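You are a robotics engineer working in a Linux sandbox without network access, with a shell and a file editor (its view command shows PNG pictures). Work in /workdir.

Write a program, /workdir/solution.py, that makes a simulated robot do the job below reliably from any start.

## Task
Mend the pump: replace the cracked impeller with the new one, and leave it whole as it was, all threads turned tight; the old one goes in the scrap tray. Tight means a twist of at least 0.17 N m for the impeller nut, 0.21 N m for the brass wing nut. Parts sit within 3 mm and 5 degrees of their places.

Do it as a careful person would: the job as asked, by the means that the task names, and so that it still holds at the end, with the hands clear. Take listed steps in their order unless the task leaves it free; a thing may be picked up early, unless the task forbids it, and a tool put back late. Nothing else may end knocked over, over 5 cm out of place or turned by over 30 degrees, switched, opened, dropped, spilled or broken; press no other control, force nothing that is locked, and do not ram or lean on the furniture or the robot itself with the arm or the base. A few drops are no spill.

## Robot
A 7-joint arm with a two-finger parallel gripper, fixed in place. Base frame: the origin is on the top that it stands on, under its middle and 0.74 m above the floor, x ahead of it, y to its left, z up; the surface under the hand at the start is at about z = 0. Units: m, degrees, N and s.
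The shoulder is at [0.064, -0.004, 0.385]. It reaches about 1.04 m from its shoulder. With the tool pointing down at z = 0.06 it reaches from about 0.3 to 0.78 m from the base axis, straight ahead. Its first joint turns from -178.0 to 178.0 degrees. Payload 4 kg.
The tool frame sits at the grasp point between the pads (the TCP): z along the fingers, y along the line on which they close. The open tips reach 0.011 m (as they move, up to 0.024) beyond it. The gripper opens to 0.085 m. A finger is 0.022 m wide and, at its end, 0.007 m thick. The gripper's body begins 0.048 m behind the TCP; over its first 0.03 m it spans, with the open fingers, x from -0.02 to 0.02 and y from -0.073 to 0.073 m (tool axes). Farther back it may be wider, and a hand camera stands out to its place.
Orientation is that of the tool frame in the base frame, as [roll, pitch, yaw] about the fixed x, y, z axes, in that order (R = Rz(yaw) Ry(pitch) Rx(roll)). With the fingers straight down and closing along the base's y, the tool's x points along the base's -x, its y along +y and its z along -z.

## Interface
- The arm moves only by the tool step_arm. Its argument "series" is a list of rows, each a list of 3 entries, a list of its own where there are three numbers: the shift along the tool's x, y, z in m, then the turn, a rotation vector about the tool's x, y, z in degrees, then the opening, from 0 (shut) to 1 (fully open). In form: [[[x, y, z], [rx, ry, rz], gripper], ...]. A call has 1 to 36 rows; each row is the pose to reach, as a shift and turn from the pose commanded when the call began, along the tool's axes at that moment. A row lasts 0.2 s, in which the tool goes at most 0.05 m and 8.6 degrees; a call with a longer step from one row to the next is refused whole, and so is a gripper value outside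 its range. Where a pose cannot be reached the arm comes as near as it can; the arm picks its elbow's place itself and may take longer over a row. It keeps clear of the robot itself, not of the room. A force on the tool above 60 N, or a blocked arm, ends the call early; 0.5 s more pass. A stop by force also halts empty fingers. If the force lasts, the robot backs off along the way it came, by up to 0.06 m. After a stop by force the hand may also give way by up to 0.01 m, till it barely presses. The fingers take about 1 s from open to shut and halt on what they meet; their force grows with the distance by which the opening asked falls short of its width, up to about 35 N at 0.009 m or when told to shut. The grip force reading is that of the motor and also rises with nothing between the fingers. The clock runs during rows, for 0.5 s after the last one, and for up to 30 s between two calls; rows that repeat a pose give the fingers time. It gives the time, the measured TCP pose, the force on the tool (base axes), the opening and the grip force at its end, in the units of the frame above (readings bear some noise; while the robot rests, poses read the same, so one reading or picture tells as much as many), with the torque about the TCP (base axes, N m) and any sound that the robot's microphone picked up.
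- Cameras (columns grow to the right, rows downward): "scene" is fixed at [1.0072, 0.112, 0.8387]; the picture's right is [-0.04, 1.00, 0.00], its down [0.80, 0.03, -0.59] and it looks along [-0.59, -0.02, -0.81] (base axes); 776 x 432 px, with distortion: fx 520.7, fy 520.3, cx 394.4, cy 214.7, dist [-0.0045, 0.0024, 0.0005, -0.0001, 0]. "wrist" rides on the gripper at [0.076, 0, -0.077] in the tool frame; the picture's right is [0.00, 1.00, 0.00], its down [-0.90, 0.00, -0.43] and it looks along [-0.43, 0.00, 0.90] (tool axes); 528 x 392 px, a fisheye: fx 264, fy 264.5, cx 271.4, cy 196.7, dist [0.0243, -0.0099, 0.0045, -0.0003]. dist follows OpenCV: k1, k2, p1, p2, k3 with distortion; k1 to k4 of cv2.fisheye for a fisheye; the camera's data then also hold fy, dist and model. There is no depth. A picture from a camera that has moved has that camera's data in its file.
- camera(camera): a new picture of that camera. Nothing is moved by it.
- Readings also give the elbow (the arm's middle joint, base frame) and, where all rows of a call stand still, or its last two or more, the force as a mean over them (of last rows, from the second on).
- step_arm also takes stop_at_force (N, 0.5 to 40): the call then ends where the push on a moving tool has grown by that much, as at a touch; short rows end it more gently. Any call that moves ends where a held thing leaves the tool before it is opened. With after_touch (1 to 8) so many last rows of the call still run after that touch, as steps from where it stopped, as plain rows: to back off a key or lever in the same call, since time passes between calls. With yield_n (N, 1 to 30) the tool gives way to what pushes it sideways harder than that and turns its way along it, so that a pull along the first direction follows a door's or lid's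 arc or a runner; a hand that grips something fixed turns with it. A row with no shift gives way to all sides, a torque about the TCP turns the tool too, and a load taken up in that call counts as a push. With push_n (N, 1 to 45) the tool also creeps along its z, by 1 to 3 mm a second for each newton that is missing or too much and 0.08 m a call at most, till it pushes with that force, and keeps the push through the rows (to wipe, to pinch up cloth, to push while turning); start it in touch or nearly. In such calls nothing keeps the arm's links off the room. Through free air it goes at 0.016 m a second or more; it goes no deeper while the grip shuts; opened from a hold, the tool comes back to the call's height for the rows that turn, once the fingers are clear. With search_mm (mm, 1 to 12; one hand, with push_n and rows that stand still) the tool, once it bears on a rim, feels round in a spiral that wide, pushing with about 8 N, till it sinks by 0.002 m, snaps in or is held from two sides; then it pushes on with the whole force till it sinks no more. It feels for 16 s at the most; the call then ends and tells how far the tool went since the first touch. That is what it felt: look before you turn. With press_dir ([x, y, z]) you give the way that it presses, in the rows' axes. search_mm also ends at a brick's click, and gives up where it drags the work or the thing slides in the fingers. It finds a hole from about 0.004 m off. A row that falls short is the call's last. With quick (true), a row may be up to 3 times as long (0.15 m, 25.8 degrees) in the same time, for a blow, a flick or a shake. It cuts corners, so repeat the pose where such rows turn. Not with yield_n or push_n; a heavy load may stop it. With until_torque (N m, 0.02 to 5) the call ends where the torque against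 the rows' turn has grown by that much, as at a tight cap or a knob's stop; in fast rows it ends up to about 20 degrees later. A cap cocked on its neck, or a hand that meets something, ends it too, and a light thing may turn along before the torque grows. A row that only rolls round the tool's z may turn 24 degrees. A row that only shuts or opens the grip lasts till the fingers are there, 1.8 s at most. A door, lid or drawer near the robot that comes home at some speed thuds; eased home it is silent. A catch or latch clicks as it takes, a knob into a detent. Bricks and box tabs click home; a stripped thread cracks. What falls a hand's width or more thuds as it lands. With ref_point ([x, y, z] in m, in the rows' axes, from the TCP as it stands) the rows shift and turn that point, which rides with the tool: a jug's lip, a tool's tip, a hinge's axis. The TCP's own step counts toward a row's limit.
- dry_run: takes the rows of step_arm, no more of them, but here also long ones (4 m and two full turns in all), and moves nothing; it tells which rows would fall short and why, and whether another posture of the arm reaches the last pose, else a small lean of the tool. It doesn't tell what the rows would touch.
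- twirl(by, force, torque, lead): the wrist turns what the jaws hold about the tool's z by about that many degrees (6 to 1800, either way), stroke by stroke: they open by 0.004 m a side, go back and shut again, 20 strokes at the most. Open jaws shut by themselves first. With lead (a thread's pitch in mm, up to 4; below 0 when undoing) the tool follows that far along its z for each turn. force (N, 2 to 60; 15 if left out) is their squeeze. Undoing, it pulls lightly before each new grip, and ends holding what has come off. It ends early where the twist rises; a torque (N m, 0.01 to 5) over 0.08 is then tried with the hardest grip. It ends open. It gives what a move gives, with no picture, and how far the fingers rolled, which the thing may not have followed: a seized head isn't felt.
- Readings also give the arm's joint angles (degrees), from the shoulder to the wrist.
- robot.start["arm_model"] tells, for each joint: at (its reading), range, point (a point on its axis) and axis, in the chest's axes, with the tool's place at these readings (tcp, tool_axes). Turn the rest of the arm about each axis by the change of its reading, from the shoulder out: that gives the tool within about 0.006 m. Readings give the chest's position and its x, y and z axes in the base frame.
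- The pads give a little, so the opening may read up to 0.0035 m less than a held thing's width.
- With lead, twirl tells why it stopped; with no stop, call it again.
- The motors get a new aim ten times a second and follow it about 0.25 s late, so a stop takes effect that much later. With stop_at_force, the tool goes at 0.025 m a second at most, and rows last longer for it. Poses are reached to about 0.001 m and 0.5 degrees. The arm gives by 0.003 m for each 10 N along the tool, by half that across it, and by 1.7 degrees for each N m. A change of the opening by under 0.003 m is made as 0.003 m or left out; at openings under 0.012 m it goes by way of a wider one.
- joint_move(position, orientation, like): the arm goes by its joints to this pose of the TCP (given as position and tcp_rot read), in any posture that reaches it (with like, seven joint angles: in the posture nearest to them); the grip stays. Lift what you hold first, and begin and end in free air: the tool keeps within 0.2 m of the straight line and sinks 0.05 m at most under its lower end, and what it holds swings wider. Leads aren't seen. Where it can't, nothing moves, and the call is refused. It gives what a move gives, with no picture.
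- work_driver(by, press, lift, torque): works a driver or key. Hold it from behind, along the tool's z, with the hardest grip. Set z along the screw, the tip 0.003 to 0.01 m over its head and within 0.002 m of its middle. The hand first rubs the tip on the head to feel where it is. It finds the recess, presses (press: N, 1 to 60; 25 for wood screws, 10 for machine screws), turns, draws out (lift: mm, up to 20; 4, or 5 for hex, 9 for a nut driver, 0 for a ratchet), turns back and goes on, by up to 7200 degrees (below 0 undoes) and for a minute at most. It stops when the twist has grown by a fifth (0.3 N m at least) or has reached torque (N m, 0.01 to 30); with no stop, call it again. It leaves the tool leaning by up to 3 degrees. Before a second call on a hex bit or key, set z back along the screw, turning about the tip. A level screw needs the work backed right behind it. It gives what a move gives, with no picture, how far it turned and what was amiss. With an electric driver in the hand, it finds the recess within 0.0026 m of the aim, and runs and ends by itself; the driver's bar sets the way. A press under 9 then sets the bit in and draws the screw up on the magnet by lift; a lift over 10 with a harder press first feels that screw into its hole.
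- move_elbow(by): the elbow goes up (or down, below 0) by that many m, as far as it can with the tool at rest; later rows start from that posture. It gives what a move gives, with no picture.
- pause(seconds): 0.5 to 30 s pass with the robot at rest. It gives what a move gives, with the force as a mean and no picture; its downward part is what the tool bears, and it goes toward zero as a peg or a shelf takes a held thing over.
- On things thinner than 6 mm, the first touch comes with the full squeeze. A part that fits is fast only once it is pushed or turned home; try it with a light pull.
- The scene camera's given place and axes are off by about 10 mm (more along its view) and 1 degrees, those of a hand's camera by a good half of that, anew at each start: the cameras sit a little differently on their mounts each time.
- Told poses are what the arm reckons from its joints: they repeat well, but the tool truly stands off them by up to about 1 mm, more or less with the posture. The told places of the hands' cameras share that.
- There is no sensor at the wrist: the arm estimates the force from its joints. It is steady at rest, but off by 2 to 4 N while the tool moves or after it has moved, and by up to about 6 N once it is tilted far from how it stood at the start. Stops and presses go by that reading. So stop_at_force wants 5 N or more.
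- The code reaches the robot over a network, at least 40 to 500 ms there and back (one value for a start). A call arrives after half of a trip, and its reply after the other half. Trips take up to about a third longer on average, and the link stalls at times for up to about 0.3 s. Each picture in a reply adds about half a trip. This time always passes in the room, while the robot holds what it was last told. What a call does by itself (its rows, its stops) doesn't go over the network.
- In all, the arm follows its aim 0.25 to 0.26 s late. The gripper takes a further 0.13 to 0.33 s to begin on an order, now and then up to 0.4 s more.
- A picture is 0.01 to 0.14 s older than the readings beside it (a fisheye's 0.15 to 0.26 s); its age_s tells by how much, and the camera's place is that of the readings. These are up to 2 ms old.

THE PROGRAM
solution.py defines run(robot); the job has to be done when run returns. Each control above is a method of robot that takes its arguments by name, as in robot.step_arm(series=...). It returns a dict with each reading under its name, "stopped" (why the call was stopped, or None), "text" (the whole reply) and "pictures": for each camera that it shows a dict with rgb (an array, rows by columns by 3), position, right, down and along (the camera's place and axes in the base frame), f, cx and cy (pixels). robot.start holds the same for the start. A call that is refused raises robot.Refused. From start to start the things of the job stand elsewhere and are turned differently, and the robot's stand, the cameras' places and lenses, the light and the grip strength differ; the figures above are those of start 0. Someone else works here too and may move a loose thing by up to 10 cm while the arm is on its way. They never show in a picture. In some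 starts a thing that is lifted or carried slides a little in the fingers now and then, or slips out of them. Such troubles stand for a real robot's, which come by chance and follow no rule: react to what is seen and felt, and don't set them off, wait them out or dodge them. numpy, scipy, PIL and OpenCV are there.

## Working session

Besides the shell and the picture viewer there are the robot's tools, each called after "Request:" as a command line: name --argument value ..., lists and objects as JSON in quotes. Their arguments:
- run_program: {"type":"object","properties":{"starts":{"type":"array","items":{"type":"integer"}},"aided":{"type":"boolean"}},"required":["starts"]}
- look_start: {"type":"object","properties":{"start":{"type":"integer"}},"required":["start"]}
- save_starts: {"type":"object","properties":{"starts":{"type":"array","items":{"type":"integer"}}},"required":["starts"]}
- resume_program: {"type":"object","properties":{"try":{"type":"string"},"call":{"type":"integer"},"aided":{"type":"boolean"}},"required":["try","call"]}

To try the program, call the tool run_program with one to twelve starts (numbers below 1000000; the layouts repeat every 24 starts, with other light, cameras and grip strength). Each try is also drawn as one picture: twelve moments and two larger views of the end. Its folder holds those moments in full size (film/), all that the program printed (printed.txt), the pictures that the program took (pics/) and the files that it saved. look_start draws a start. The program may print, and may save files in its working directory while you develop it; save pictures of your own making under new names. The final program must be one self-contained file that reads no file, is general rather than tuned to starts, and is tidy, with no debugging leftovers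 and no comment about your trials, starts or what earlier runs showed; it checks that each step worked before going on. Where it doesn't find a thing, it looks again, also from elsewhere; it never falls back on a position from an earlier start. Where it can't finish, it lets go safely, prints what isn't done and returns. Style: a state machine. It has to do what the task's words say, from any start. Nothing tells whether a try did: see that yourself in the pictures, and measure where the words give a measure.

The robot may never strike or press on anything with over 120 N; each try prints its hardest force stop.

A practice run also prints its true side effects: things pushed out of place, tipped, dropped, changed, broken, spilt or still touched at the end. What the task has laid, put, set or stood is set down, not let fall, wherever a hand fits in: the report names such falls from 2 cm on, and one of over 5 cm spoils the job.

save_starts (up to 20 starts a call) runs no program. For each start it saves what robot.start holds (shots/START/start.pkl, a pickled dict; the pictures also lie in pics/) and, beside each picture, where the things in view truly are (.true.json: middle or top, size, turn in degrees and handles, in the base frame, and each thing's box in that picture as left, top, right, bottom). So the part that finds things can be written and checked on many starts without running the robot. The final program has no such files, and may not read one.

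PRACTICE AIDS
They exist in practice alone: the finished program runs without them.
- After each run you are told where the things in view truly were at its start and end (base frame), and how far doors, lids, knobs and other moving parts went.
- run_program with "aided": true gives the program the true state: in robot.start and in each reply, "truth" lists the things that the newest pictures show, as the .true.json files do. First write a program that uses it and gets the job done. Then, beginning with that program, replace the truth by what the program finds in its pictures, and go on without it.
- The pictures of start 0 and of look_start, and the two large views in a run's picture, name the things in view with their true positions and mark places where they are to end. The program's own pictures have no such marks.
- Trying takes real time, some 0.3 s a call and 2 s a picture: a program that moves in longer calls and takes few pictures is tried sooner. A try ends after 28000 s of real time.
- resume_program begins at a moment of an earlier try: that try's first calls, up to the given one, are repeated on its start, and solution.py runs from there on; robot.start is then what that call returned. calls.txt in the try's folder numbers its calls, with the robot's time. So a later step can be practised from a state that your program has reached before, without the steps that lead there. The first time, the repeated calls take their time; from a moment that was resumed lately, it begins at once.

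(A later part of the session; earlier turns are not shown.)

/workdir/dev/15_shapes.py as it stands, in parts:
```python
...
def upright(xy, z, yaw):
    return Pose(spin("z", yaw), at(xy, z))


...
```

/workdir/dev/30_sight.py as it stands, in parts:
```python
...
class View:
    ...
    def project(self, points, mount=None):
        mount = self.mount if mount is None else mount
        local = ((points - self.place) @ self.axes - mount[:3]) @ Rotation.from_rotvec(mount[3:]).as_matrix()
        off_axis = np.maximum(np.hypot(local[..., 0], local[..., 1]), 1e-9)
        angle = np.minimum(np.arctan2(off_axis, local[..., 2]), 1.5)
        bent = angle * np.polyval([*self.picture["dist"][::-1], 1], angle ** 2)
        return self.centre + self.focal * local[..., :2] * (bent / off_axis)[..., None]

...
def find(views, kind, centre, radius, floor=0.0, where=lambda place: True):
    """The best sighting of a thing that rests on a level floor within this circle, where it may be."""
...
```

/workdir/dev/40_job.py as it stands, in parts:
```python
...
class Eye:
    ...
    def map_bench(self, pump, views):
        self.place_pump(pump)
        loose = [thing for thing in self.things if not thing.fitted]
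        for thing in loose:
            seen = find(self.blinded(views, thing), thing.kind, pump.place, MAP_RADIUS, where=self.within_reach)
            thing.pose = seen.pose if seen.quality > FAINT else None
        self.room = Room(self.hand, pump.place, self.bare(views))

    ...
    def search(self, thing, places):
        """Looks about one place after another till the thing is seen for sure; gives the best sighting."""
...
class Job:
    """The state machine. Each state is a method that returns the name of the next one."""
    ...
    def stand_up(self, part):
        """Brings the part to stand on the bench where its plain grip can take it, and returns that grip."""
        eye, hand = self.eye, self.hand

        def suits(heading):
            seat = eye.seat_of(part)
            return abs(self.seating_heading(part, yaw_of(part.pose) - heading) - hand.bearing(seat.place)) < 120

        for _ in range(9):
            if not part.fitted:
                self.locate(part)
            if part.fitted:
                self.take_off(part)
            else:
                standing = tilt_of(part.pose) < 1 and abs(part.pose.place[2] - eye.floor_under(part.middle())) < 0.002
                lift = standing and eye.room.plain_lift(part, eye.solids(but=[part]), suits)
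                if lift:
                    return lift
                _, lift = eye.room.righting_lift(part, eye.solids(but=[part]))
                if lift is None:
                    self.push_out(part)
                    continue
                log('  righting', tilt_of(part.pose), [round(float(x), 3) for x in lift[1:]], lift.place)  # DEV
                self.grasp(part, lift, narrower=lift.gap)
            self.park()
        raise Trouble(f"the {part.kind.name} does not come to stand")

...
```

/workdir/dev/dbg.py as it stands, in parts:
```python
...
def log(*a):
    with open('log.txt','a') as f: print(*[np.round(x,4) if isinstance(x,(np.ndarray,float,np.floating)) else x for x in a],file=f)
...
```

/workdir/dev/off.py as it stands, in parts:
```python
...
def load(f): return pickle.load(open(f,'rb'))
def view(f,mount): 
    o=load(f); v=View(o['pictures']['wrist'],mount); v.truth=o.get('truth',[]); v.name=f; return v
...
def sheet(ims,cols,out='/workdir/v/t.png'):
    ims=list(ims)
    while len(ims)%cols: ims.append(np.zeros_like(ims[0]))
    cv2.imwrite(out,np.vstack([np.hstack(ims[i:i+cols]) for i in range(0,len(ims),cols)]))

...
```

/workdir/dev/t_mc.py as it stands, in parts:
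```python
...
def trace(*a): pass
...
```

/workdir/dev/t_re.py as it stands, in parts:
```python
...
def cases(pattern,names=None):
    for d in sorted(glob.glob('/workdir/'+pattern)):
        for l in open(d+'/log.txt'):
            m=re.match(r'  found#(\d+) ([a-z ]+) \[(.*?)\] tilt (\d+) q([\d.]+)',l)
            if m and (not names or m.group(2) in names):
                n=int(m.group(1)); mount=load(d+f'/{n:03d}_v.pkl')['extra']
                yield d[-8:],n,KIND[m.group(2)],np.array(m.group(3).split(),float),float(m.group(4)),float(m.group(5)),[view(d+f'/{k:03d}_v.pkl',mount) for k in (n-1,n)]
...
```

Request:
run_program --starts '[132,135,136,137,138,139,140,141,142,143,145,149]' --aided true

```text
start 132: the program ran to its end; ended at 6167 s after 2681 calls; force stops 0; side effects: pump nut on the floor; picture: runs/026_start132/film.png
truly, at the start (base frame, m): impeller middle [0.395, 0.276, 0.013], turned -121.0 degrees; pump housing middle [0.339, 0.49, 0.104], turned 90.0 degrees; brass wing nut middle [0.322, 0.428, 0.12], turned 90.0 degrees; brass wing nut middle [0.322, 0.552, 0.12], turned 90.0 degrees; scrap tray inside top [0.317, 0.74, 0.004], turned 86.0 degrees; drain pump leaflet middle [0.032, 0.511, 0.133], turned 78.0 degrees
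truly, at the end (base frame, m): impeller middle [0.395, 0.276, 0.013], turned -121.0 degrees; pump housing middle [0.457, 0.365, 0.026], turned 15.0 degrees; impeller nut middle [0.762, -0.268, -0.732], turned 66.0 degrees; brass wing nut middle [0.17, 0.325, 0.01], turned -85.0 degrees; brass wing nut middle [0.473, 0.482, 0.01], turned -160.0 degrees; cracked impeller middle [0.322, 0.49, 0.097], turned 90.0 degrees; scrap tray inside top [0.317, 0.74, 0.004], turned 86.0 degrees; pump motor middle [0.314, 0.49, 0.061], turned 90.0 degrees
Not done: strip the impeller nut, scrap the cracked impeller, build the new impeller, build the impeller nut, build the housing, build the wing nut, build the wing nut

start 135: the program ran to its end; ended at 1929 s after 679 calls; force stops 0; side effects: none; picture: runs/026_start135/film.png
truly, at the start (base frame, m): impeller middle [0.375, 0.239, 0.013], turned 48.0 degrees; pump housing middle [0.339, 0.49, 0.104], turned 90.0 degrees; impeller nut middle [0.322, 0.49, 0.116], turned 90.0 degrees; brass wing nut middle [0.322, 0.428, 0.12], turned 90.0 degrees; brass wing nut middle [0.322, 0.552, 0.12], turned 90.0 degrees; scrap tray inside top [0.317, 0.74, 0.004], turned 86.0 degrees; pump motor middle [0.314, 0.49, 0.061], turned 90.0 degrees
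truly, at the end (base frame, m): pump housing middle [0.346, 0.487, 0.104], turned 98.0 degrees; impeller nut middle [0.328, 0.484, 0.116], turned -113.0 degrees; brass wing nut middle [0.337, 0.423, 0.12], turned -29.0 degrees; brass wing nut middle [0.32, 0.546, 0.12], turned 163.0 degrees; cracked impeller middle [0.318, 0.743, 0.017], turned 101.0 degrees; scrap tray inside top [0.317, 0.74, 0.004], turned 86.0 degrees; pump motor middle [0.32, 0.483, 0.061], turned 98.0 degrees; drain pump leaflet middle [-0.002, 0.457, 0.133], turned 73.0 degrees; scrap tray middle [0.317, 0.74, 0.016], turned 86.0 degrees
The pump is mended and tight; the cracked impeller is in the scrap tray.

start 136: the program ran to its end; ended at 1656 s after 590 calls; force stops 0; side effects: none; picture: runs/026_start136/film.png
truly, at the start (base frame, m): impeller middle [0.312, 0.223, 0.013], turned 92.0 degrees; pump housing middle [0.49, 0.111, 0.104], turned 0.0 degrees; impeller nut middle [0.49, 0.128, 0.116], turned 0.0 degrees; brass wing nut middle [0.428, 0.128, 0.12], turned 0.0 degrees; brass wing nut middle [0.552, 0.128, 0.12], turned 0.0 degrees; scrap tray inside top [0.74, 0.133, 0.004], turned -4.0 degrees; pump motor middle [0.49, 0.136, 0.061], turned 0.0 degrees
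truly, at the end (base frame, m): pump housing middle [0.489, 0.111, 0.104], turned 0.0 degrees; impeller nut middle [0.49, 0.128, 0.116], turned 167.0 degrees; brass wing nut middle [0.428, 0.128, 0.12], turned 124.0 degrees; brass wing nut middle [0.552, 0.127, 0.12], turned 107.0 degrees; cracked impeller middle [0.741, 0.134, 0.017], turned -18.0 degrees; scrap tray inside top [0.74, 0.133, 0.004], turned -4.0 degrees; pump motor middle [0.49, 0.136, 0.061], turned 0.0 degrees; drain pump leaflet middle [0.571, 0.405, 0.133], turned -3.0 degrees; scrap tray middle [0.74, 0.133, 0.016], turned -4.0 degrees
The pump is mended and tight; the cracked impeller is in the scrap tray.

start 137: the program ran to its end; ended at 3068 s after 1079 calls; force stops 0; side effects: none; picture: runs/026_start137/film.png
truly, at the start (base frame, m): impeller middle [0.754, 0.035, 0.013], turned -89.0 degrees; pump housing middle [0.551, 0.142, 0.104], turned 45.0 degrees; impeller nut middle [0.539, 0.154, 0.116], turned 45.0 degrees; brass wing nut middle [0.495, 0.11, 0.12], turned 45.0 degrees; brass wing nut middle [0.583, 0.198, 0.12], turned 45.0 degrees; scrap tray inside top [0.712, 0.334, 0.004], turned 41.0 degrees; drain pump leaflet middle [0.31, 0.328, 0.133], turned 65.0 degrees; pump motor middle [0.533, 0.16, 0.061], turned 45.0 degrees
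truly, at the end (base frame, m): pump housing middle [0.551, 0.143, 0.104], turned 45.0 degrees; impeller nut middle [0.539, 0.155, 0.116], turned 144.0 degrees; brass wing nut middle [0.495, 0.111, 0.12], turned -67.0 degrees; brass wing nut middle [0.582, 0.198, 0.12], turned -61.0 degrees; cracked impeller middle [0.714, 0.336, 0.017], turned -3.0 degrees; scrap tray inside top [0.712, 0.334, 0.004], turned 41.0 degrees; pump motor middle [0.533, 0.16, 0.061], turned 45.0 degrees; drain pump leaflet middle [0.31, 0.328, 0.133], turned 65.0 degrees; scrap tray middle [0.712, 0.334, 0.016], turned 41.0 degrees
The pump is mended and tight; the cracked impeller is in the scrap tray.

start 138: the program ran to its end; ended at 2200 s after 810 calls; force stops 0; side effects: none; picture: runs/026_start138/film.png
truly, at the start (base frame, m): impeller middle [0.393, 0.028, 0.013], turned 122.0 degrees; pump housing middle [0.551, 0.142, 0.104], turned 45.0 degrees; impeller nut middle [0.539, 0.154, 0.116], turned 45.0 degrees; brass wing nut middle [0.495, 0.11, 0.12], turned 45.0 degrees; brass wing nut middle [0.583, 0.198, 0.12], turned 45.0 degrees; scrap tray inside top [0.712, 0.334, 0.004], turned 41.0 degrees; drain pump leaflet middle [0.292, 0.357, 0.133], turned 56.0 degrees; pump motor middle [0.533, 0.16, 0.061], turned 45.0 degrees
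truly, at the end (base frame, m): pump housing middle [0.551, 0.144, 0.104], turned 45.0 degrees; impeller nut middle [0.539, 0.155, 0.116], turned 65.0 degrees; brass wing nut middle [0.495, 0.111, 0.12], turned -67.0 degrees; brass wing nut middle [0.582, 0.199, 0.12], turned 120.0 degrees; cracked impeller middle [0.726, 0.354, 0.017], turned 178.0 degrees; scrap tray inside top [0.722, 0.352, 0.004], turned 46.0 degrees; pump motor middle [0.533, 0.16, 0.061], turned 45.0 degrees; drain pump leaflet middle [0.292, 0.357, 0.133], turned 56.0 degrees; scrap tray middle [0.722, 0.352, 0.016], turned 46.0 degrees
The pump is mended and tight; the cracked impeller is in the scrap tray.

start 139: the program ran to its end; ended at 1565 s after 544 calls; force stops 0; side effects: none; picture: runs/026_start139/film.png
truly, at the start (base frame, m): impeller middle [0.413, -0.061, 0.013], turned -143.0 degrees; pump housing middle [0.551, 0.142, 0.104], turned 45.0 degrees; impeller nut middle [0.539, 0.154, 0.116], turned 45.0 degrees; brass wing nut middle [0.495, 0.11, 0.12], turned 45.0 degrees; brass wing nut middle [0.583, 0.198, 0.12], turned 45.0 degrees; scrap tray inside top [0.712, 0.334, 0.004], turned 41.0 degrees; pump motor middle [0.533, 0.16, 0.061], turned 45.0 degrees; drain pump leaflet middle [0.358, 0.469, 0.133], turned 56.0 degrees
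truly, at the end (base frame, m): pump housing middle [0.551, 0.143, 0.104], turned 45.0 degrees; impeller nut middle [0.539, 0.154, 0.116], turned -139.0 degrees; brass wing nut middle [0.495, 0.111, 0.12], turned -61.0 degrees; brass wing nut middle [0.583, 0.198, 0.12], turned 119.0 degrees; cracked impeller middle [0.714, 0.336, 0.017], turned 57.0 degrees; scrap tray inside top [0.712, 0.334, 0.004], turned 41.0 degrees; pump motor middle [0.533, 0.16, 0.061], turned 44.0 degrees; scrap tray middle [0.712, 0.334, 0.016], turned 41.0 degrees; drain pump leaflet middle [0.358, 0.469, 0.133], turned 56.0 degrees
The pump is mended and tight; the cracked impeller is in the scrap tray.

start 140: the program ran to its end; ended at 1596 s after 568 calls; force stops 0; side effects: none; picture: runs/026_start140/film.png
truly, at the start (base frame, m): impeller middle [0.093, 0.363, 0.013], turned -89.0 degrees; pump housing middle [0.268, 0.425, 0.104], turned 45.0 degrees; impeller nut middle [0.256, 0.437, 0.116], turned 45.0 degrees; brass wing nut middle [0.212, 0.393, 0.12], turned 45.0 degrees; brass wing nut middle [0.3, 0.481, 0.12], turned 45.0 degrees; scrap tray inside top [0.429, 0.617, 0.004], turned 41.0 degrees; pump motor middle [0.25, 0.443, 0.061], turned 45.0 degrees
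truly, at the end (base frame, m): impeller middle [0.093, 0.363, 0.013], turned -89.0 degrees; pump housing middle [0.268, 0.425, 0.104], turned 45.0 degrees; impeller nut middle [0.256, 0.437, 0.116], turned 45.0 degrees; brass wing nut middle [0.208, 0.377, 0.007], turned -61.0 degrees; brass wing nut middle [0.3, 0.481, 0.12], turned 45.0 degrees; scrap tray inside top [0.429, 0.617, 0.004], turned 41.0 degrees; pump motor middle [0.25, 0.443, 0.061], turned 45.0 degrees; drain pump leaflet middle [-0.035, 0.561, 0.133], turned 52.0 degrees
Not done: strip the wing nut, strip the wing nut, strip the housing, strip the impeller nut, scrap the cracked impeller, build the new impeller, build the impeller nut, build the housing, build the wing nut, build the wing nut

start 141: the program ran to its end; ended at 2109 s after 715 calls; force stops 0; side effects: none; picture: runs/026_start141/film.png
truly, at the start (base frame, m): impeller middle [0.355, 0.134, 0.013], turned 30.0 degrees; pump housing middle [0.48, 0.213, 0.104], turned 45.0 degrees; impeller nut middle [0.468, 0.225, 0.116], turned 45.0 degrees; brass wing nut middle [0.424, 0.181, 0.12], turned 45.0 degrees; brass wing nut middle [0.512, 0.269, 0.12], turned 45.0 degrees; scrap tray inside top [0.641, 0.405, 0.004], turned 41.0 degrees; drain pump leaflet middle [0.291, 0.526, 0.133], turned 33.0 degrees
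truly, at the end (base frame, m): pump housing middle [0.48, 0.212, 0.104], turned 45.0 degrees; impeller nut middle [0.468, 0.225, 0.116], turned 94.0 degrees; brass wing nut middle [0.424, 0.181, 0.12], turned -59.0 degrees; brass wing nut middle [0.512, 0.269, 0.12], turned 121.0 degrees; cracked impeller middle [0.641, 0.405, 0.017], turned -116.0 degrees; scrap tray inside top [0.641, 0.405, 0.004], turned 41.0 degrees; pump motor middle [0.463, 0.231, 0.061], turned 45.0 degrees; scrap tray middle [0.641, 0.405, 0.016], turned 41.0 degrees; drain pump leaflet middle [0.291, 0.526, 0.133], turned 33.0 degrees
The pump is mended and tight; the cracked impeller is in the scrap tray.

start 142: the program ran to its end; ended at 1867 s after 581 calls; force stops 0; side effects: none; picture: runs/026_start142/film.png
truly, at the start (base frame, m): impeller middle [0.31, 0.087, 0.013], turned -79.0 degrees; pump housing middle [0.48, 0.213, 0.104], turned 45.0 degrees; impeller nut middle [0.468, 0.225, 0.116], turned 45.0 degrees; brass wing nut middle [0.424, 0.181, 0.12], turned 45.0 degrees; brass wing nut middle [0.512, 0.269, 0.12], turned 45.0 degrees; scrap tray inside top [0.641, 0.405, 0.004], turned 41.0 degrees; pump motor middle [0.462, 0.231, 0.061], turned 45.0 degrees; drain pump leaflet middle [0.234, 0.371, 0.133], turned 61.0 degrees; scrap tray middle [0.641, 0.405, 0.016], turned 41.0 degrees
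truly, at the end (base frame, m): pump housing middle [0.481, 0.214, 0.104], turned 45.0 degrees; impeller nut middle [0.468, 0.225, 0.116], turned -178.0 degrees; brass wing nut middle [0.424, 0.182, 0.12], turned 125.0 degrees; brass wing nut middle [0.512, 0.269, 0.12], turned -51.0 degrees; cracked impeller middle [0.641, 0.407, 0.017], turned 65.0 degrees; scrap tray inside top [0.641, 0.405, 0.004], turned 41.0 degrees; pump motor middle [0.462, 0.231, 0.061], turned 45.0 degrees; drain pump leaflet middle [0.234, 0.371, 0.133], turned 61.0 degrees; scrap tray middle [0.641, 0.405, 0.016], turned 41.0 degrees
The pump is mended and tight; the cracked impeller is in the scrap tray.

start 143: the program ran to its end; ended at 1952 s after 728 calls; force stops 0; side effects: none; picture: runs/026_start143/film.png
truly, at the start (base frame, m): impeller middle [0.292, 0.323, 0.013], turned 9.0 degrees; pump housing middle [0.289, 0.49, 0.104], turned 90.0 degrees; impeller nut middle [0.272, 0.49, 0.116], turned 90.0 degrees; brass wing nut middle [0.272, 0.428, 0.12], turned 90.0 degrees; brass wing nut middle [0.272, 0.552, 0.12], turned 90.0 degrees; scrap tray inside top [0.267, 0.74, 0.004], turned 86.0 degrees
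truly, at the end (base frame, m): pump housing middle [0.289, 0.491, 0.104], turned 90.0 degrees; impeller nut middle [0.272, 0.49, 0.116], turned -109.0 degrees; brass wing nut middle [0.271, 0.428, 0.12], turned 156.0 degrees; brass wing nut middle [0.272, 0.552, 0.12], turned 161.0 degrees; cracked impeller middle [0.268, 0.743, 0.017], turned 105.0 degrees; scrap tray inside top [0.267, 0.74, 0.004], turned 86.0 degrees; pump motor middle [0.264, 0.49, 0.061], turned 90.0 degrees; scrap tray middle [0.267, 0.74, 0.016], turned 86.0 degrees; drain pump leaflet middle [-0.048, 0.575, 0.133], turned 88.0 degrees
The pump is mended and tight; the cracked impeller is in the scrap tray.

start 145: the program ran to its end; ended at 3551 s after 1529 calls; force stops 0; side effects: none; picture: runs/026_start145/film.png
truly, at the start (base frame, m): impeller middle [0.376, -0.135, 0.013], turned -4.0 degrees; pump housing middle [0.551, 0.142, 0.104], turned 45.0 degrees; impeller nut middle [0.539, 0.154, 0.116], turned 45.0 degrees; brass wing nut middle [0.495, 0.11, 0.12], turned 45.0 degrees; brass wing nut middle [0.583, 0.198, 0.12], turned 45.0 degrees; scrap tray inside top [0.712, 0.334, 0.004], turned 41.0 degrees; pump motor middle [0.533, 0.16, 0.061], turned 45.0 degrees; drain pump leaflet middle [0.429, 0.456, 0.133], turned 32.0 degrees
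truly, at the end (base frame, m): impeller middle [0.539, 0.154, 0.096], turned 44.0 degrees; pump housing middle [0.335, 0.093, 0.026], turned -67.0 degrees; impeller nut middle [0.539, 0.154, 0.116], turned -39.0 degrees; brass wing nut middle [0.37, 0.164, 0.01], turned 140.0 degrees; brass wing nut middle [0.549, 0.305, 0.01], turned -148.0 degrees; cracked impeller middle [0.713, 0.335, 0.017], turned 57.0 degrees; scrap tray inside top [0.712, 0.334, 0.004], turned 41.0 degrees; pump motor middle [0.534, 0.16, 0.061], turned 45.0 degrees; drain pump leaflet middle [0.429, 0.457, 0.133], turned 32.0 degrees
Not done: build the housing, build the wing nut, build the wing nut

start 149: the program ran to its end; ended at 1975 s after 671 calls; force stops 0; side effects: none; picture: runs/026_start149/film.png
truly, at the start (base frame, m): impeller middle [0.449, 0.385, 0.013], turned 178.0 degrees; pump housing middle [0.339, 0.49, 0.104], turned 90.0 degrees; impeller nut middle [0.322, 0.49, 0.116], turned 90.0 degrees; brass wing nut middle [0.322, 0.428, 0.12], turned 90.0 degrees; brass wing nut middle [0.322, 0.552, 0.12], turned 90.0 degrees; scrap tray inside top [0.317, 0.74, 0.004], turned 86.0 degrees; drain pump leaflet middle [0.03, 0.55, 0.133], turned 80.0 degrees
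truly, at the end (base frame, m): pump housing middle [0.341, 0.49, 0.104], turned 90.0 degrees; impeller nut middle [0.322, 0.49, 0.116], turned -114.0 degrees; brass wing nut middle [0.323, 0.428, 0.12], turned -30.0 degrees; brass wing nut middle [0.322, 0.552, 0.12], turned 157.0 degrees; cracked impeller middle [0.32, 0.743, 0.017], turned 161.0 degrees; scrap tray inside top [0.317, 0.74, 0.004], turned 86.0 degrees; pump motor middle [0.314, 0.49, 0.061], turned 90.0 degrees; drain pump leaflet middle [0.03, 0.55, 0.133], turned 80.0 degrees; scrap tray middle [0.317, 0.74, 0.016], turned 86.0 degrees
The pump is mended and tight; the cracked impeller is in the scrap tray.
```

```bash
cd /workdir
cat > dev/brief.py <<'EOF'
import sys,re
# brief.py run_dir [from to]: the recovery story of a run, in short
def brief(d):
    out=[];last=None
    for l in open(d+'/log.txt'):
        l=l.rstrip()
        if l.startswith('STAGED'): s='\n  DROP '+l[7:].replace('impeller nut','nut').replace(' at r','')
        elif l.startswith('TROUBLE'):
            s='' if 'staged' in l else '!'+re.sub(r'stopped in row \d+: ','',l.split(' ',2)[2])
        elif 'righting' in l: m=re.search(r'righting (\S+) \[(.*?)\]',l); a=m.group(2).split(', '); s='R%.0f:%.0f>%.0f/%.0f'%(float(a[1]),float(a[1]),float(a[4]),1000*float(a[3])); s='R'+s.split(':')[1]
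        elif 'shove' in l: s='SHOVE'
        elif 'found#' in l:
            m=re.search(r'#(\d+) ([a-z ]+) \[(.*?)\] tilt (\d+) q([\d.]+) (fitted)? ?(ERR \[(.*?)\] yaw (\S+) truetilt (\S+))?',l)
            z=float(m.group(3).split()[2]); bad=''
            if m.group(7) and 'tray' not in l:
                e=max(abs(float(x)) for x in m.group(8).split())
                if e>3 or abs(float(m.group(10))-float(m.group(4)))>8: bad='(BAD %.0fmm t%s)'%(e,m.group(10))
            elif not m.group(7): bad='(no truth)'
            s='#%s:t%s%s%s%s'%(m.group(1),m.group(4),'/z%.0f'%(z*1000) if z>.04 else '','F' if m.group(6) else '',bad)+('q'+m.group(5) if float(m.group(5))<.5 else '')
            if m.group(4)=='0' and z<.04 and not bad and float(m.group(5))>=.5: s='.'
        elif l.startswith('== next_step'): s='|'
        else: continue
        out.append(s)
    t=' '.join(x for x in out if x)
    t=re.sub(r'(\. )+','. ',t); t=re.sub(r'(\| \. ?)+','| ',t)
    return t
for d in sys.argv[1:]: print(d[-8:],brief(d)[:2200])
EOF
python3 dev/brief.py runs/026_start13[5-9] runs/026_start14[1239]
```

```text
start135 | 
  DROP wing nut 0.0618 #13:t90 #15:t90 R45>-45/29 !the fingers missed the wing nut 214.0 #17:t90 #19:t90 R-15>0/19 #21:t90 R60>-30/29 !the fingers missed the wing nut 306.1 #23:t90 #25:t90 R-45>45/29 . | 
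  DROP wing nut 0.0723 #37:t90 #39:t90 R0>60/29 . | 
  DROP housing 0.047 #51:t180 #53:t180 R0>0/25 #55:t180 R-45>90/25 . | 
  DROP new impeller 0.0329 #79:t10/z95 #83:t10/z95 R0>0/56 !the new impeller slipped out of the fingers 1083.0 #89:t141 #91:t141 R0>0/56 #93:t141 R-45>60/56 !it found no way there; nothing moved 1201.4 . | 
  DROP wing nut 0.0403 #119:t0/z119 #121:t0/z119 R0>0/4 . |
start136 | | 
  DROP wing nut 0.0622 . R0>0/31 . | 
  DROP new impeller 0.0982 . R-15>-15/23 . !the fingers missed the new impeller 768.9 . | 
  DROP wing nut 0.0646 . SHOVE . R-15>-15/31 . !the arm the held thing left the tool 1201.3 . R-15>-15/4 . !the arm the held thing left the tool 1291.6 . | |
start137 | | 
  DROP wing nut 0.0618 . | 
  DROP housing 0.0892 #29:t180 #31:t180 R0>0/25 !the arm the held thing left the tool 466.7 #47:t180(BAD 4mm t158)q0.39 #49:t180(BAD 4mm t158) R0>0/25 !the fingers missed the housing 590.5 #69:t180(BAD 4mm t158)q0.41 #71:t180(BAD 4mm t158) R0>0/25 !the fingers missed the housing 748.4 #73:t180(BAD 4mm t158) #75:t180(BAD 4mm t158) R0>0/25 !the fingers missed the housing 784.0 #77:t180(BAD 4mm t158) #79:t180(BAD 4mm t158) R-30>-30/25 !the fingers missed the housing 824.8 #81:t180(BAD 4mm t158) #83:t180(BAD 4mm t158) R30>30/25 !the fingers missed the housing 869.3 #85:t180(BAD 3mm t158) #87:t180(BAD 3mm t158) R-15>-15/25 !the fingers missed the housing 908.9 #89:t180(BAD 3mm t158) #91:t180(BAD 2mm t158) SHOVE #109:t180(BAD 4mm t158)q0.40 R0>0/25 !the fingers missed the housing 1084.1 #111:t180(BAD 4mm t158) #113:t180(BAD 4mm t158) R0>0/25 !the fingers missed the housing 1122.6 #115:t180(BAD 4mm t158) #117:t180(BAD 4mm t158) R-30>-30/25 !the fingers missed the housing 1159.6 #119:t180(BAD 4mm t158) #121:t180(BAD 4mm t158) R30>30/25 !the fingers missed the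 housing 1199.3 #123:t180(BAD 4mm t158) #125:t180(BAD 4mm t158) SHOVE #127:t180 R0>0/25 #129:t180 R-45>90/25 . | 
  DROP nut 0.0348 #141:t180 #143:t180 R60>-30/24 #145:t90 R0>60/24 #147:t90 R15>-45/24 . | 
  DROP cracked impeller 0.0707 #163:t0/z92 #165:t0/z92 R0>0/23 . !the arm the held thing left the tool 1897.1 . | 
  DROP new impeller 0.0567 . | 
  DROP housing 0.0603 !the arm the held thing left the tool 2358.0 . | !the arm the held thing left the tool 2481.2 . | 
  DROP wing nut 0.0707 #239:t90 #241:t90 R45>0/19 #243:t122 R60>-45/31 . |
start138 | | 
  DROP housing 0.0862 #49:t180(BAD 7mm t159)q0.42 #51:t180(BAD 7mm t159) R15>15/25 #53:t180 R-45>90/25 . | 
  DROP nut 0.0493 #65:t180 #67:t180 R45>-30/24 #75:t90 R-15>60/24 . | 
  DROP cracked impeller 0.0553 #89:t0/z92 #91:t0/z92 R0>0/23 . | 
  DROP new impeller 0.0892 #109:t141 #111:t141 R15>15/56 #113:t141 R-45>60/56 . | 
  DROP wing nut 0.062 #153:t0q0.37 #155:t0q0.48 #159:t0q0.48 | 
  DROP wing nut 0.0735 . SHOVE . R-15>-15/31 . |
start139 | | 
  DROP wing nut 0.0619 #17:t122 #19:t122 R-15>-45/31 #21:t90 R-15>60/29 . | 
  DROP cracked impeller 0.0385 #41:t27/z101 #43:t28/z102 R15>-15/23 . | 
  DROP new impeller 0.0384 . | 
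  DROP nut 0.0699 . R-15>-15/24 . | |
start141 | | 
  DROP wing nut 0.062 . | | 
  DROP nut 0.0848 . R-15>-15/24 . | 
  DROP cracked impeller 0.0705 #49:t0/z92 #51:t0/z92 R0>0/23 . !the fingers missed the cracked impeller 806.3 . | 
  DROP new impeller 0.0963 . R-15>-15/23 . | 
  DROP nut 0.0273 . | 
  DROP housing 0.0988 . | 
  DROP wing nut 0.0681 . R60>60/31 . | 
  DROP wing nut 0.062 #139:t122 #141:t122 R0>30/31 #143:t90 R0>60/29 . |
start142 | 
  DROP wing nut 0.0622 . | 
  DROP cracked impeller 0.032 #37:t56/z108 #39:t56/z108 R30>-30/23 . | 
  DROP new impeller 0.0914 . R-15>-15/23 . | 
  DROP wing nut 0.0775 . R-30>-30/31 . | 
  DROP wing nut 0.062 . SHOVE . R-15>-15/4 . |
start143 | | 
  DROP wing nut 0.0621 . | 
  DROP new impeller 0.0172 !the new impeller is nowhere to be seen 724.2 #55:t142/z93 #57:t142/z93 R60>-45/56 . | !the arm the held thing left the tool 869.6 . !the arm the held thing left the tool 923.5 . | 
  DROP housing 0.047 #91:t180 #93:t180 R0>0/25 #95:t180 R-45>90/25 . | 
  DROP wing nut 0.062 #109:t90 #111:t90 R0>60/29 !the wing nut slipped out of the fingers 1403.5 . | 
  DROP wing nut 0.062 #127:t90 #129:t90 R-15>0/19 !the arm the held thing left the tool 1697.0 #133:t90 #135:t90 R0>60/29 . |
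start149 | 
  DROP wing nut 0.0619 . R-15>-15/4 . | | 
  DROP housing 0.1135 . | 
  DROP cracked impeller 0.0193 #45:t139/z93 #47:t139/z93 R0>0/56 #49:t141 R45>-45/56 . | 
  DROP housing 0.0534 #77:t180 #79:t180 R0>0/25 #81:t180 R-45>90/25 . | 
  DROP wing nut 0.062 #95:t90 #97:t90 R0>60/29 . | 
  DROP wing nut 0.062 . SHOVE . R0>0/31 . |
```

```bash
cd /workdir; python3 dev/brief.py runs/026_start132 runs/026_start140 runs/026_start145 | cut -c1-1100
```

```text
Traceback (most recent call last):
  File "/workdir/dev/brief.py", line 27, in <module>
    for d in sys.argv[1:]: print(d[-8:],brief(d)[:2200])
                                        ~~~~~^^^
  File "/workdir/dev/brief.py", line 14, in brief
    z=float(m.group(3).split()[2]); bad=''
            ^^^^^^^
AttributeError: 'NoneType' object has no attribute 'group'
```

```bash
cd /workdir; sed -i "s/            z=float(m.group(3)/            if not m: out.append('?'+l[:70]); continue\n            z=float(m.group(3)/" dev/brief.py; python3 dev/brief.py runs/026_start132 | cut -c1-700;  python3 dev/brief.py runs/026_start140 | cut -c1-900; python3 dev/brief.py runs/026_start145 | cut -c1-1800; grep -A22 'STAGED impeller nut' runs/026_start132/log.txt | cut -c1-150
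```

```text
start132 | 
  DROP wing nut 0.0619 #18:t90 #20:t90 R60>-30/29 !the fingers missed the wing nut 255.4 #22:t90 #24:t90 R60>-30/29 !the fingers missed the wing nut 294.0 #26:t90 #28:t90 R0>60/29 !the fingers missed the wing nut 331.1 #30:t90 #32:t90 R0>60/29 !the fingers missed the wing nut 366.3 !the wing nut is nowhere to be seen 447.0 #60:t0q0.34 #74:t0q0.31 #90:t0q0.32 | 
  DROP wing nut 0.0769 . R-15>-15/31 . | | 
  DROP nut 0.0401 ?  found#122 impeller nut [0.0768 0.305  0.012 ] tilt 90 q0.39 ?  found#124 impeller nut [0.0784 0.3127 0.012 ] tilt 90 q0.48 R-30>60/24 !the fingers missed the impeller nut 1177.4 ?  found#142 impeller nut [0.148  0.7212 0.012 ] tilt 90 q0.62 ?  found#144 impeller nut [0.1481 0.7211 0.012 ] tilt 90 q0.69 SHOVE ?  found#148 impeller nut [0.1061 0.7333 0.012 ] tilt 90 q0.46 SHOVE !something is in the way of the fingers 1358.5 !the impeller nut is nowhere to be seen 1459.3 !the impeller nut is nowhere to be seen 1555.7 !the impeller nut is nowhere to be seen 1653.9 !the impeller nut is nowhere to be seen 1750.9 !the impeller nut is nowhere to be seen 1839.5 !the impeller nut 
start140 | 
  DROP wing nut 0.062 #13:t122 #15:t122 SHOVE #19:t90 R60>-30/29 !the fingers missed the wing nut 281.0 #21:t90 #25:t90 SHOVE #27:t90 !the fingers cannot get at the wing nut 359.9 #29:t90 #31:t90 !the fingers cannot get at the wing nut 381.5 #33:t90 #35:t90 !the fingers cannot get at the wing nut 403.1 #37:t90 #39:t90 !the fingers cannot get at the wing nut 424.6 #41:t90 #43:t90 !the fingers cannot get at the wing nut 446.2 #45:t90 #47:t90 !the fingers cannot get at the wing nut 467.6 #49:t90 #51:t90 !the fingers cannot get at the wing nut 489.4 #53:t90 #55:t90 !the fingers cannot get at the wing nut 510.9 #57:t90 #59:t90 !the fingers cannot get at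 the wing nut 532.3 #61:t90 #63:t90 !the fingers cannot get at the wing nut 554.0 #65:t90 #67:t90 !the fingers cannot get at the wing nut 575.8 #69:t90 #71:t90 !the fingers cannot get at the wing nut 597.6 #73:t90 #75:t90 !the fingers cannot ge
start145 | 
  DROP wing nut 0.0618 #13:t90 #15:t90 R60>-30/29 !something is in the way where the wing nut is to stand 236.4 !something is in the way where the wing nut is to stand 254.2 !something is in the way where the wing nut is to stand 273.2 !something is in the way where the wing nut is to stand 290.5 !something is in the way where the wing nut is to stand 307.9 !something is in the way where the wing nut is to stand 326.6 !something is in the way where the wing nut is to stand 344.4 !something is in the way where the wing nut is to stand 361.8 !the arm the held thing left the tool 372.1 . | | 
  DROP nut 0.0737 . R-15>-15/24 . | 
  DROP cracked impeller 0.1027 #53:t0(BAD 8mm t18)q0.46 #55:t0(BAD 8mm t18) R-15>-15/23 . | 
  DROP housing 0.0401 #81:t180 #83:t180 R-15>-15/25 #85:t180 R-15>-15/25 #87:t180 R-15>-15/25 #89:t180 R-15>-15/25 #91:t180 R-15>-15/25 #93:t180 R-15>-15/25 #95:t180 R-15>-15/25 #97:t180 R-15>-15/25 #99:t180 R-15>-15/25 !the housing does not come to stand 1649.5 #101:t180 #103:t180 R-15>-15/25 #105:t180 R-15>-15/25 #107:t180 R-15>-15/25 #109:t180 R-15>-15/25 #111:t180 R-15>-15/25 #113:t180 R-15>-15/25 #115:t180 R-15>-15/25 #117:t180 R-15>-15/25 #119:t180 R-15>-15/25 !the housing does not come to stand 2069.6 #121:t180 #123:t180 R-15>-15/25 #125:t180 R-15>-15/25 #127:t180 R-15>-15/25 #129:t180 R-15>-15/25 #131:t180 R-15>-15/25 #133:t180 R-15>-15/25 #135:t180 R-15>-15/25 #137:t180 R-15>-15/25 #139:t180 R-15>-15/25 !the housing does not come to stand 2502.9 #141:t180 #143:t180 R-15>-15/25 #145:t180 R-15>-15/25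 #147:t180 R-15>-15/25 #149:t180 R-15>-15/25 #151:t180 R-15>-15/25 #153:t180 R-15>-15/25 #155:t180 R-15>-15/25 #157:t180 R-15>-15/25 #159:t180 R-15>-15/25 !the housing does not come to stand 2930.0 #161:t180 #163:t180 R-15>-15/25 #165:t180 R-15>-15/25 #167:t180 R-15>-15/25 #169:t180 R-15>-15/25 #171:t180 R-15>-15/25 #173:t180 R-15>-15/25 #175:t180 R-15>-15/25 #177:t180 R-15>-15/25 #179:t180 R-15>-15/25 !the housing does not come to stand 3357.6 #181:t180 #183:t180 R0>0/25 #185:t180 R-45>90/25 !there is no room on the bench 3432.6 !there is no room on the bench 3435.1 !there is no room on the bench 3437.6 !there is no room on the bench 3440.4 !t
STAGED impeller nut at r 0.0401
   !! 1061.2 heard: thud
TROUBLE strip staged drop 1061.2
== recover impeller nut 1061.2
   !! 1063.0 heard: thud
   !! 1064.7 heard: thud, thud
  pump 0.5333 [0.1224 0.4769] -0.047
  on pump [0.0, 0.02, 0.08]
  look impeller nut [0.3219 0.4909] 0.0 0.077
  grasp impeller nut [0.3216 0.4907 0.136 ] -47.4702
  look impeller nut [0.5719 0.4909] 0.0 0.0
  look impeller nut [0.1969 0.7074] 0.0309 0.0
  look impeller nut [0.4469 0.2744] 0.3722 0.0
  look impeller nut [0.1969 0.2744] 0.5397 0.0
  found#122 impeller nut [0.0768 0.305  0.012 ] tilt 90 q0.39  
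  look impeller nut [0.0768 0.305 ] 0.3643 0.0
  found#124 impeller nut [0.0784 0.3127 0.012 ] tilt 90 q0.48  
  righting 90.0 [-21.12, -30.0, 0.046, 0.024, 60.0] [0.0905 0.308  0.0269]
  grasp impeller nut [0.091  0.3074 0.0267] -105.4753
TROUBLE recover the fingers missed the impeller nut 1177.4
== recover impeller nut 1177.4
  look impeller nut [0.0784 0.3127] 0.2266 0.0
  pump 0.5221 [0.0911 0.5362] -0.0518
```

```bash
cd /workdir; cat > /tmp/t.py <<'EOF'
import re,glob,ast
def rows(f):
    for l in open(f):
        m=re.match(r'([\d.]+) (\[.*?\]) (\[.*?\]) (\[.*?\]) (\[.*?\]) ([-\d.e]+) ([-\d.e]+) (\[.*?\])(.*)',l)
        yield [ast.literal_eval(x) for x in m.groups()[:8]]+[m.group(9)]
for d in sorted(glob.glob('/workdir/runs/02[456]_*')):
    L=open(d+'/log.txt').read().split('\n'); T=None
    for i,l in enumerate(L):
        m=re.match(r'  righting 90.0 \[(.*?)\] \[(.*?)\]',l)
        if m and ', 0.029,' in l and 'grasp' in L[i+1]:
            T=T or list(rows(d+'/trace.txt'))
            p=[float(x) for x in re.search(r'\[(.*?)\]',L[i+1]).group(1).split()]
            k=[k for k,r in enumerate(T) if max(abs(a-b) for a,b in zip(r[1],p))<6e-5][0]
            f=[x for x in L[:i] if 'found' in x][-1]; nx=[x for x in L[i:] if 'found' in x][0]
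            print(d[-3:],f.split()[0],m.group(1).split(', ')[1::3],'plan z',m.group(2).split()[2],'got',p[2],T[k+1][1][2],'F',T[k+1][3][2],'gap',[r[5] for r in T[k+1:k+4]],f[f.find('ERR'):f.find('true')],'->',nx[nx.find('tilt'):][:8],'MISS' if 'missed' in L[i+2] else '')
EOF
python3 /tmp/t.py; grep -A30 'STAGED wing nut at r 0.0618' runs/026_start145/log.txt | cut -c1-130 | grep -E 'down|righting|grasp' | head -8; awk '$1>222 && $1<240' runs/026_start145/trace.txt | cut -c1-190
```

```text
132 found#20 ['60.0', '-30.0'] plan z 0.0221 got 0.022 0.0221 F 0.9 gap [0.0, 0.02, 0.02] ERR [-0.  1.  1.] yaw -1  -> tilt 90  MISS
132 found#24 ['60.0', '-30.0'] plan z 0.0221 got 0.0219 0.0221 F 1.0 gap [0.0, 0.02, 0.02] ERR [-0.  1.  1.] yaw -2  -> tilt 90  MISS
132 found#28 ['0.0', '60.0'] plan z 0.0242 got 0.0236 0.0245 F -0.5 gap [0.0, 0.02, 0.02] ERR [0. 1. 1.] yaw -1  -> tilt 90  MISS
132 found#32 ['0.0', '60.0'] plan z 0.0242 got 0.0247 0.0246 F -0.7 gap [0.0, 0.02, 0.02] ERR [-1.  0.  1.] yaw -3  -> tilt 0 q MISS
135 found#15 ['45.0', '-45.0'] plan z 0.0252 got 0.0254 0.0255 F 1.7 gap [0.0, 0.0201, 0.0201] ERR [ 1. -1.  1.] yaw -0  -> tilt 90  MISS
135 found#21 ['60.0', '-30.0'] plan z 0.0221 got 0.0223 0.0228 F -0.1 gap [0.0, 0.0201, 0.0201] ERR [ 0. -0.  1.] yaw -0  -> tilt 90  MISS
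135 found#25 ['-45.0', '45.0'] plan z 0.0252 got 0.0247 0.0252 F 1.0 gap [0.0036, 0.0036, 0.0036] ERR [ 1. -1.  1.] yaw 0  -> tilt 0 q 
135 found#39 ['0.0', '60.0'] plan z 0.0242 got 0.0244 0.0248 F 2.6 gap [0.0147, 0.0147, 0.0147] ERR [0. 0. 1.] yaw 2  -> tilt 0 q 
139 found#21 ['-15.0', '60.0'] plan z 0.0263 got 0.0261 0.0264 F 1.2 gap [0.0148, 0.0148, 0.0148] ERR [0. 0. 1.] yaw -1  -> tilt 0 q 
140 found#19 ['60.0', '-30.0'] plan z 0.0221 got 0.0221 0.0219 F 2.8 gap [0.0, 0.02, 0.02] ERR [-0.  1.  1.] yaw 1  -> tilt 90  
141 found#143 ['0.0', '60.0'] plan z 0.0242 got 0.0239 0.0241 F -0.3 gap [0.0035, 0.0035, 0.0035] ERR [ 0. -0.  1.] yaw 0  -> tilt 0 q 
143 found#111 ['0.0', '60.0'] plan z 0.0242 got 0.0238 0.0239 F 2.2 gap [0.0308, 0.0308, 0.0308] ERR [0. 0. 1.] yaw 1  -> tilt 0 q 
143 found#135 ['0.0', '60.0'] plan z 0.0242 got 0.0243 0.0241 F 0.1 gap [0.0036, 0.0036, 0.0036] ERR [0. 1. 1.] yaw -1  -> tilt 0 q 
145 found#15 ['60.0', '-30.0'] plan z 0.0221 got 0.0225 0.0221 F -0.8 gap [0.0037, 0.0037, 0.0037] ERR [ 0. -0.  1.] yaw 1  -> tilt 0 q 
149 found#97 ['0.0', '60.0'] plan z 0.0242 got 0.0244 0.0246 F 0.7 gap [0.0036, 0.0036, 0.0036] ERR [1. 0. 1.] yaw 1  -> tilt 0 q 
  righting 90.0 [130.163, 60.0, 0.051, 0.029, -30.0] [ 0.4671 -0.0402  0.0221]
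  grasp wing nut [ 0.4672 -0.0406  0.0225] 135.7984
  down 0.0192 [ 0.4835 -0.0368  0.0281] -0.0
  down 0.0193 [ 0.6035 -0.0365  0.0281] -0.0
  down 0.019 [0.6502 0.0301 0.0281] -88.6076
  down 0.0186 [0.7236 0.0712 0.0281] -118.9323
  down 0.0187 [0.7127 0.1505 0.0281] -88.7715
  down 0.0184 [0.4378 0.033  0.0281] -58.1203
222.2 [0.467, -0.0401, 0.1772] [-179.7, -60.0, 129.6] [-0.6, -2.1, -2.0] [0.09, 0.16, -0.8] 0.0037 39.2 [-39.3, 75.5, -40.2, 61.4, 3.0, 100.5, 136.5] 
224.3 [0.467, -0.0409, 0.1773] [179.7, 0.1, 130.0] [1.4, 0.7, -1.3] [-0.18, 0.37, -0.11] 0.0037 39.6 [-26.1, 35.9, -28.9, 111.2, 26.4, 39.2, 111.1] 
229.2 [0.4836, -0.0366, 0.1775] [-180.0, -0.2, -5.0] [0.2, -0.5, -1.3] [-0.01, 0.11, -0.17] 0.0037 39.3 [0.4, 33.4, 7.9, 109.1, -7.2, 37.8, 6.8] 
230.9 [0.483, -0.0371, 0.1779] [179.9, 30.1, -4.9] [0.9, 0.1, -2.5] [0.02, 0.4, -0.05] 0.0037 39.1 [-0.6, 52.5, 8.5, 76.3, -5.3, 81.8, 4.9] 
232.5 [0.4829, -0.0362, 0.0876] [179.9, 30.1, -4.9] [0.2, -1.4, 1.5] [0.08, 0.15, -0.07] 0.0037 39.5 [-0.3, 61.2, 8.9, 76.9, -7.1, 72.7, 5.8] 
235.3 [0.4843, -0.0371, 0.0474] [179.9, 30.0, -4.9] [0.0, -0.5, 1.0] [-0.23, 0.08, 0.03] 0.0037 39.6 [-0.6, 65.5, 8.5, 75.8, -7.4, 69.4, 5.8] stopped in row 10: the force on the tool changed
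236.4 [0.4841, -0.0369, 0.0473] [179.9, 30.0, -4.9] [-0.1, -0.7, 0.0] [-0.17, 0.24, -0.04] 0.0037 39.1 [-0.6, 65.5, 8.5, 75.8, -7.4, 69.4, 5.8] stopped in row 2: the force on the tool change
237.2 [0.4842, -0.0369, 0.0473] [179.9, 30.0, -4.9] [0.0, -0.6, 0.1] [-0.19, 0.22, -0.04] 0.0037 39.4 [-0.6, 65.5, 8.5, 75.8, -7.4, 69.4, 5.8] 
238.8 [0.4833, -0.0369, 0.0519] [179.9, 30.0, -4.9] [0.5, -0.3, -1.9] [-0.14, 0.35, -0.26] 0.0037 39.5 [-0.6, 64.9, 8.5, 76.1, -7.4, 69.6, 5.8] 
```

```bash
cd /workdir; grep -v 'twist ' runs/026_start135/log.txt | awk '/  pump /{split($0,a,/[][]/); split(a[2],b," "); if (b[1]^2+b[2]^2>4) {for(i=n-7;i<n;i++) print h[i]; print; print "--"}} {h[n++]=$0}' | cut -c1-150; grep -E 'tray|STAGED' runs/026_start138/log.txt | cut -c1-150;  grep -A14 'STAGED housing' runs/026_start138/log.txt | cut -c1-150
```

```text
  on pump [0.01, 0.51, 0.58]
  look new impeller [0.3228 0.4896] 0.5474 0.5758
  found#83 new impeller [0.3443 0.447  0.0948] tilt 10 q0.70  ERR [ 0. -1.  2.] yaw -6 truetilt 11
  righting 9.7489 [-52.501, 0.0, 0.078, 0.056, 0.0] [0.3469 0.4437 0.0979]
  grasp new impeller [0.3468 0.4441 0.0978] -109.6184
TROUBLE recover the new impeller slipped out of the fingers 1083.0
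== recover new impeller 1083.0
  pump 0.7294 [ 6.0562 -5.5416] 8.2144
--
STAGED housing at r 0.0862
STAGED impeller nut at r 0.0493
  look scrap tray [0.7146 0.3393] 0.8843 0.0
  found#85 scrap tray [0.7211 0.3528 0.016 ] tilt 0 q0.88  ERR [-1.  1. 12.] yaw -0 truetilt None
STAGED cracked impeller at r 0.0553
  look scrap tray [0.7211 0.3528] 0.8938 0.0
  found#97 scrap tray [0.7217 0.3525 0.016 ] tilt 0 q1.01  ERR [-0.  1. 12.] yaw -0 truetilt None
STAGED new impeller at r 0.0892
STAGED wing nut at r 0.062
STAGED wing nut at r 0.0735
STAGED housing at r 0.0862
TROUBLE strip staged drop 401.7
== recover housing 401.7
  look housing [0.6341 0.1354] 0.4963 0.0
  pump 0.5539 [-0.2105 -0.0402] 0.0943
  on pump [0.16, 0.02, 0.14]
  look housing [0.5383 0.1548] 0.3134 0.1574
  grasp housing [0.5387 0.1542 0.1347] -2.7627
  look housing [0.7883 0.1548] 0.3071 0.0
  look housing [ 0.6633 -0.0617] 0.0 0.0
  look housing [0.6633 0.3713] 0.2785 0.0
  look housing [ 0.4133 -0.0617] 0.0 0.0
  look housing [0.4133 0.3713] 0.0 0.0
  look housing [0.2883 0.1548] 0.0 0.0
  found#49 housing [0.703  0.2477 0.026 ] tilt 180 q0.42  ERR [-0. -3. -7.] yaw -0 truetilt 159
```

```bash
cd /workdir; cat > /tmp/v.py <<'EOF'
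exec(open('/workdir/dev/off.py').read())
def trace(*a): pass
def log(*a): print(*a)
for f in ('20_hand','35_room','40_job'): exec(open(f'/workdir/dev/{f}.py').read())
class R:
    def __init__(s,o): s.start=o
d='/workdir/runs/026_start132'
job=Job(R(load(glob.glob('/workdir/runs/020_start5/001_*.pkl')[0]))); eye=job.eye; eye.mount[:]=load(d+'/010_v.pkl')['extra']
eye.map_bench(upright((.3216,.4909),0,88.9),[view(d+f'/{n:03d}_v.pkl',eye.mount) for n in range(3,9)])
ims=[]
for n,c in ((123,(.0784,.3127,.012)),(124,(.0784,.3127,.012)),(143,(.148,.7211,.012)),(144,(.148,.7211,.012)),(5,(.148,.7211,.012)),(90,(.17,.325,.01))):
    v=view(d+f'/{n:03d}_v.pkl',eye.mount); im=v.picture['rgb'][...,::-1].copy()
    for p in v.project(eye.room.cells[eye.room.walls]): cv2.circle(im,tuple(p.astype(int).tolist()),1,(255,0,0),-1)
    cv2.circle(im,tuple(v.project(np.array([c]))[0].astype(int).tolist()),18,(0,255,0),1); ims.append(im)
sheet(ims,3)
EOF
python3 /tmp/v.py
```

```text
(no output)
```

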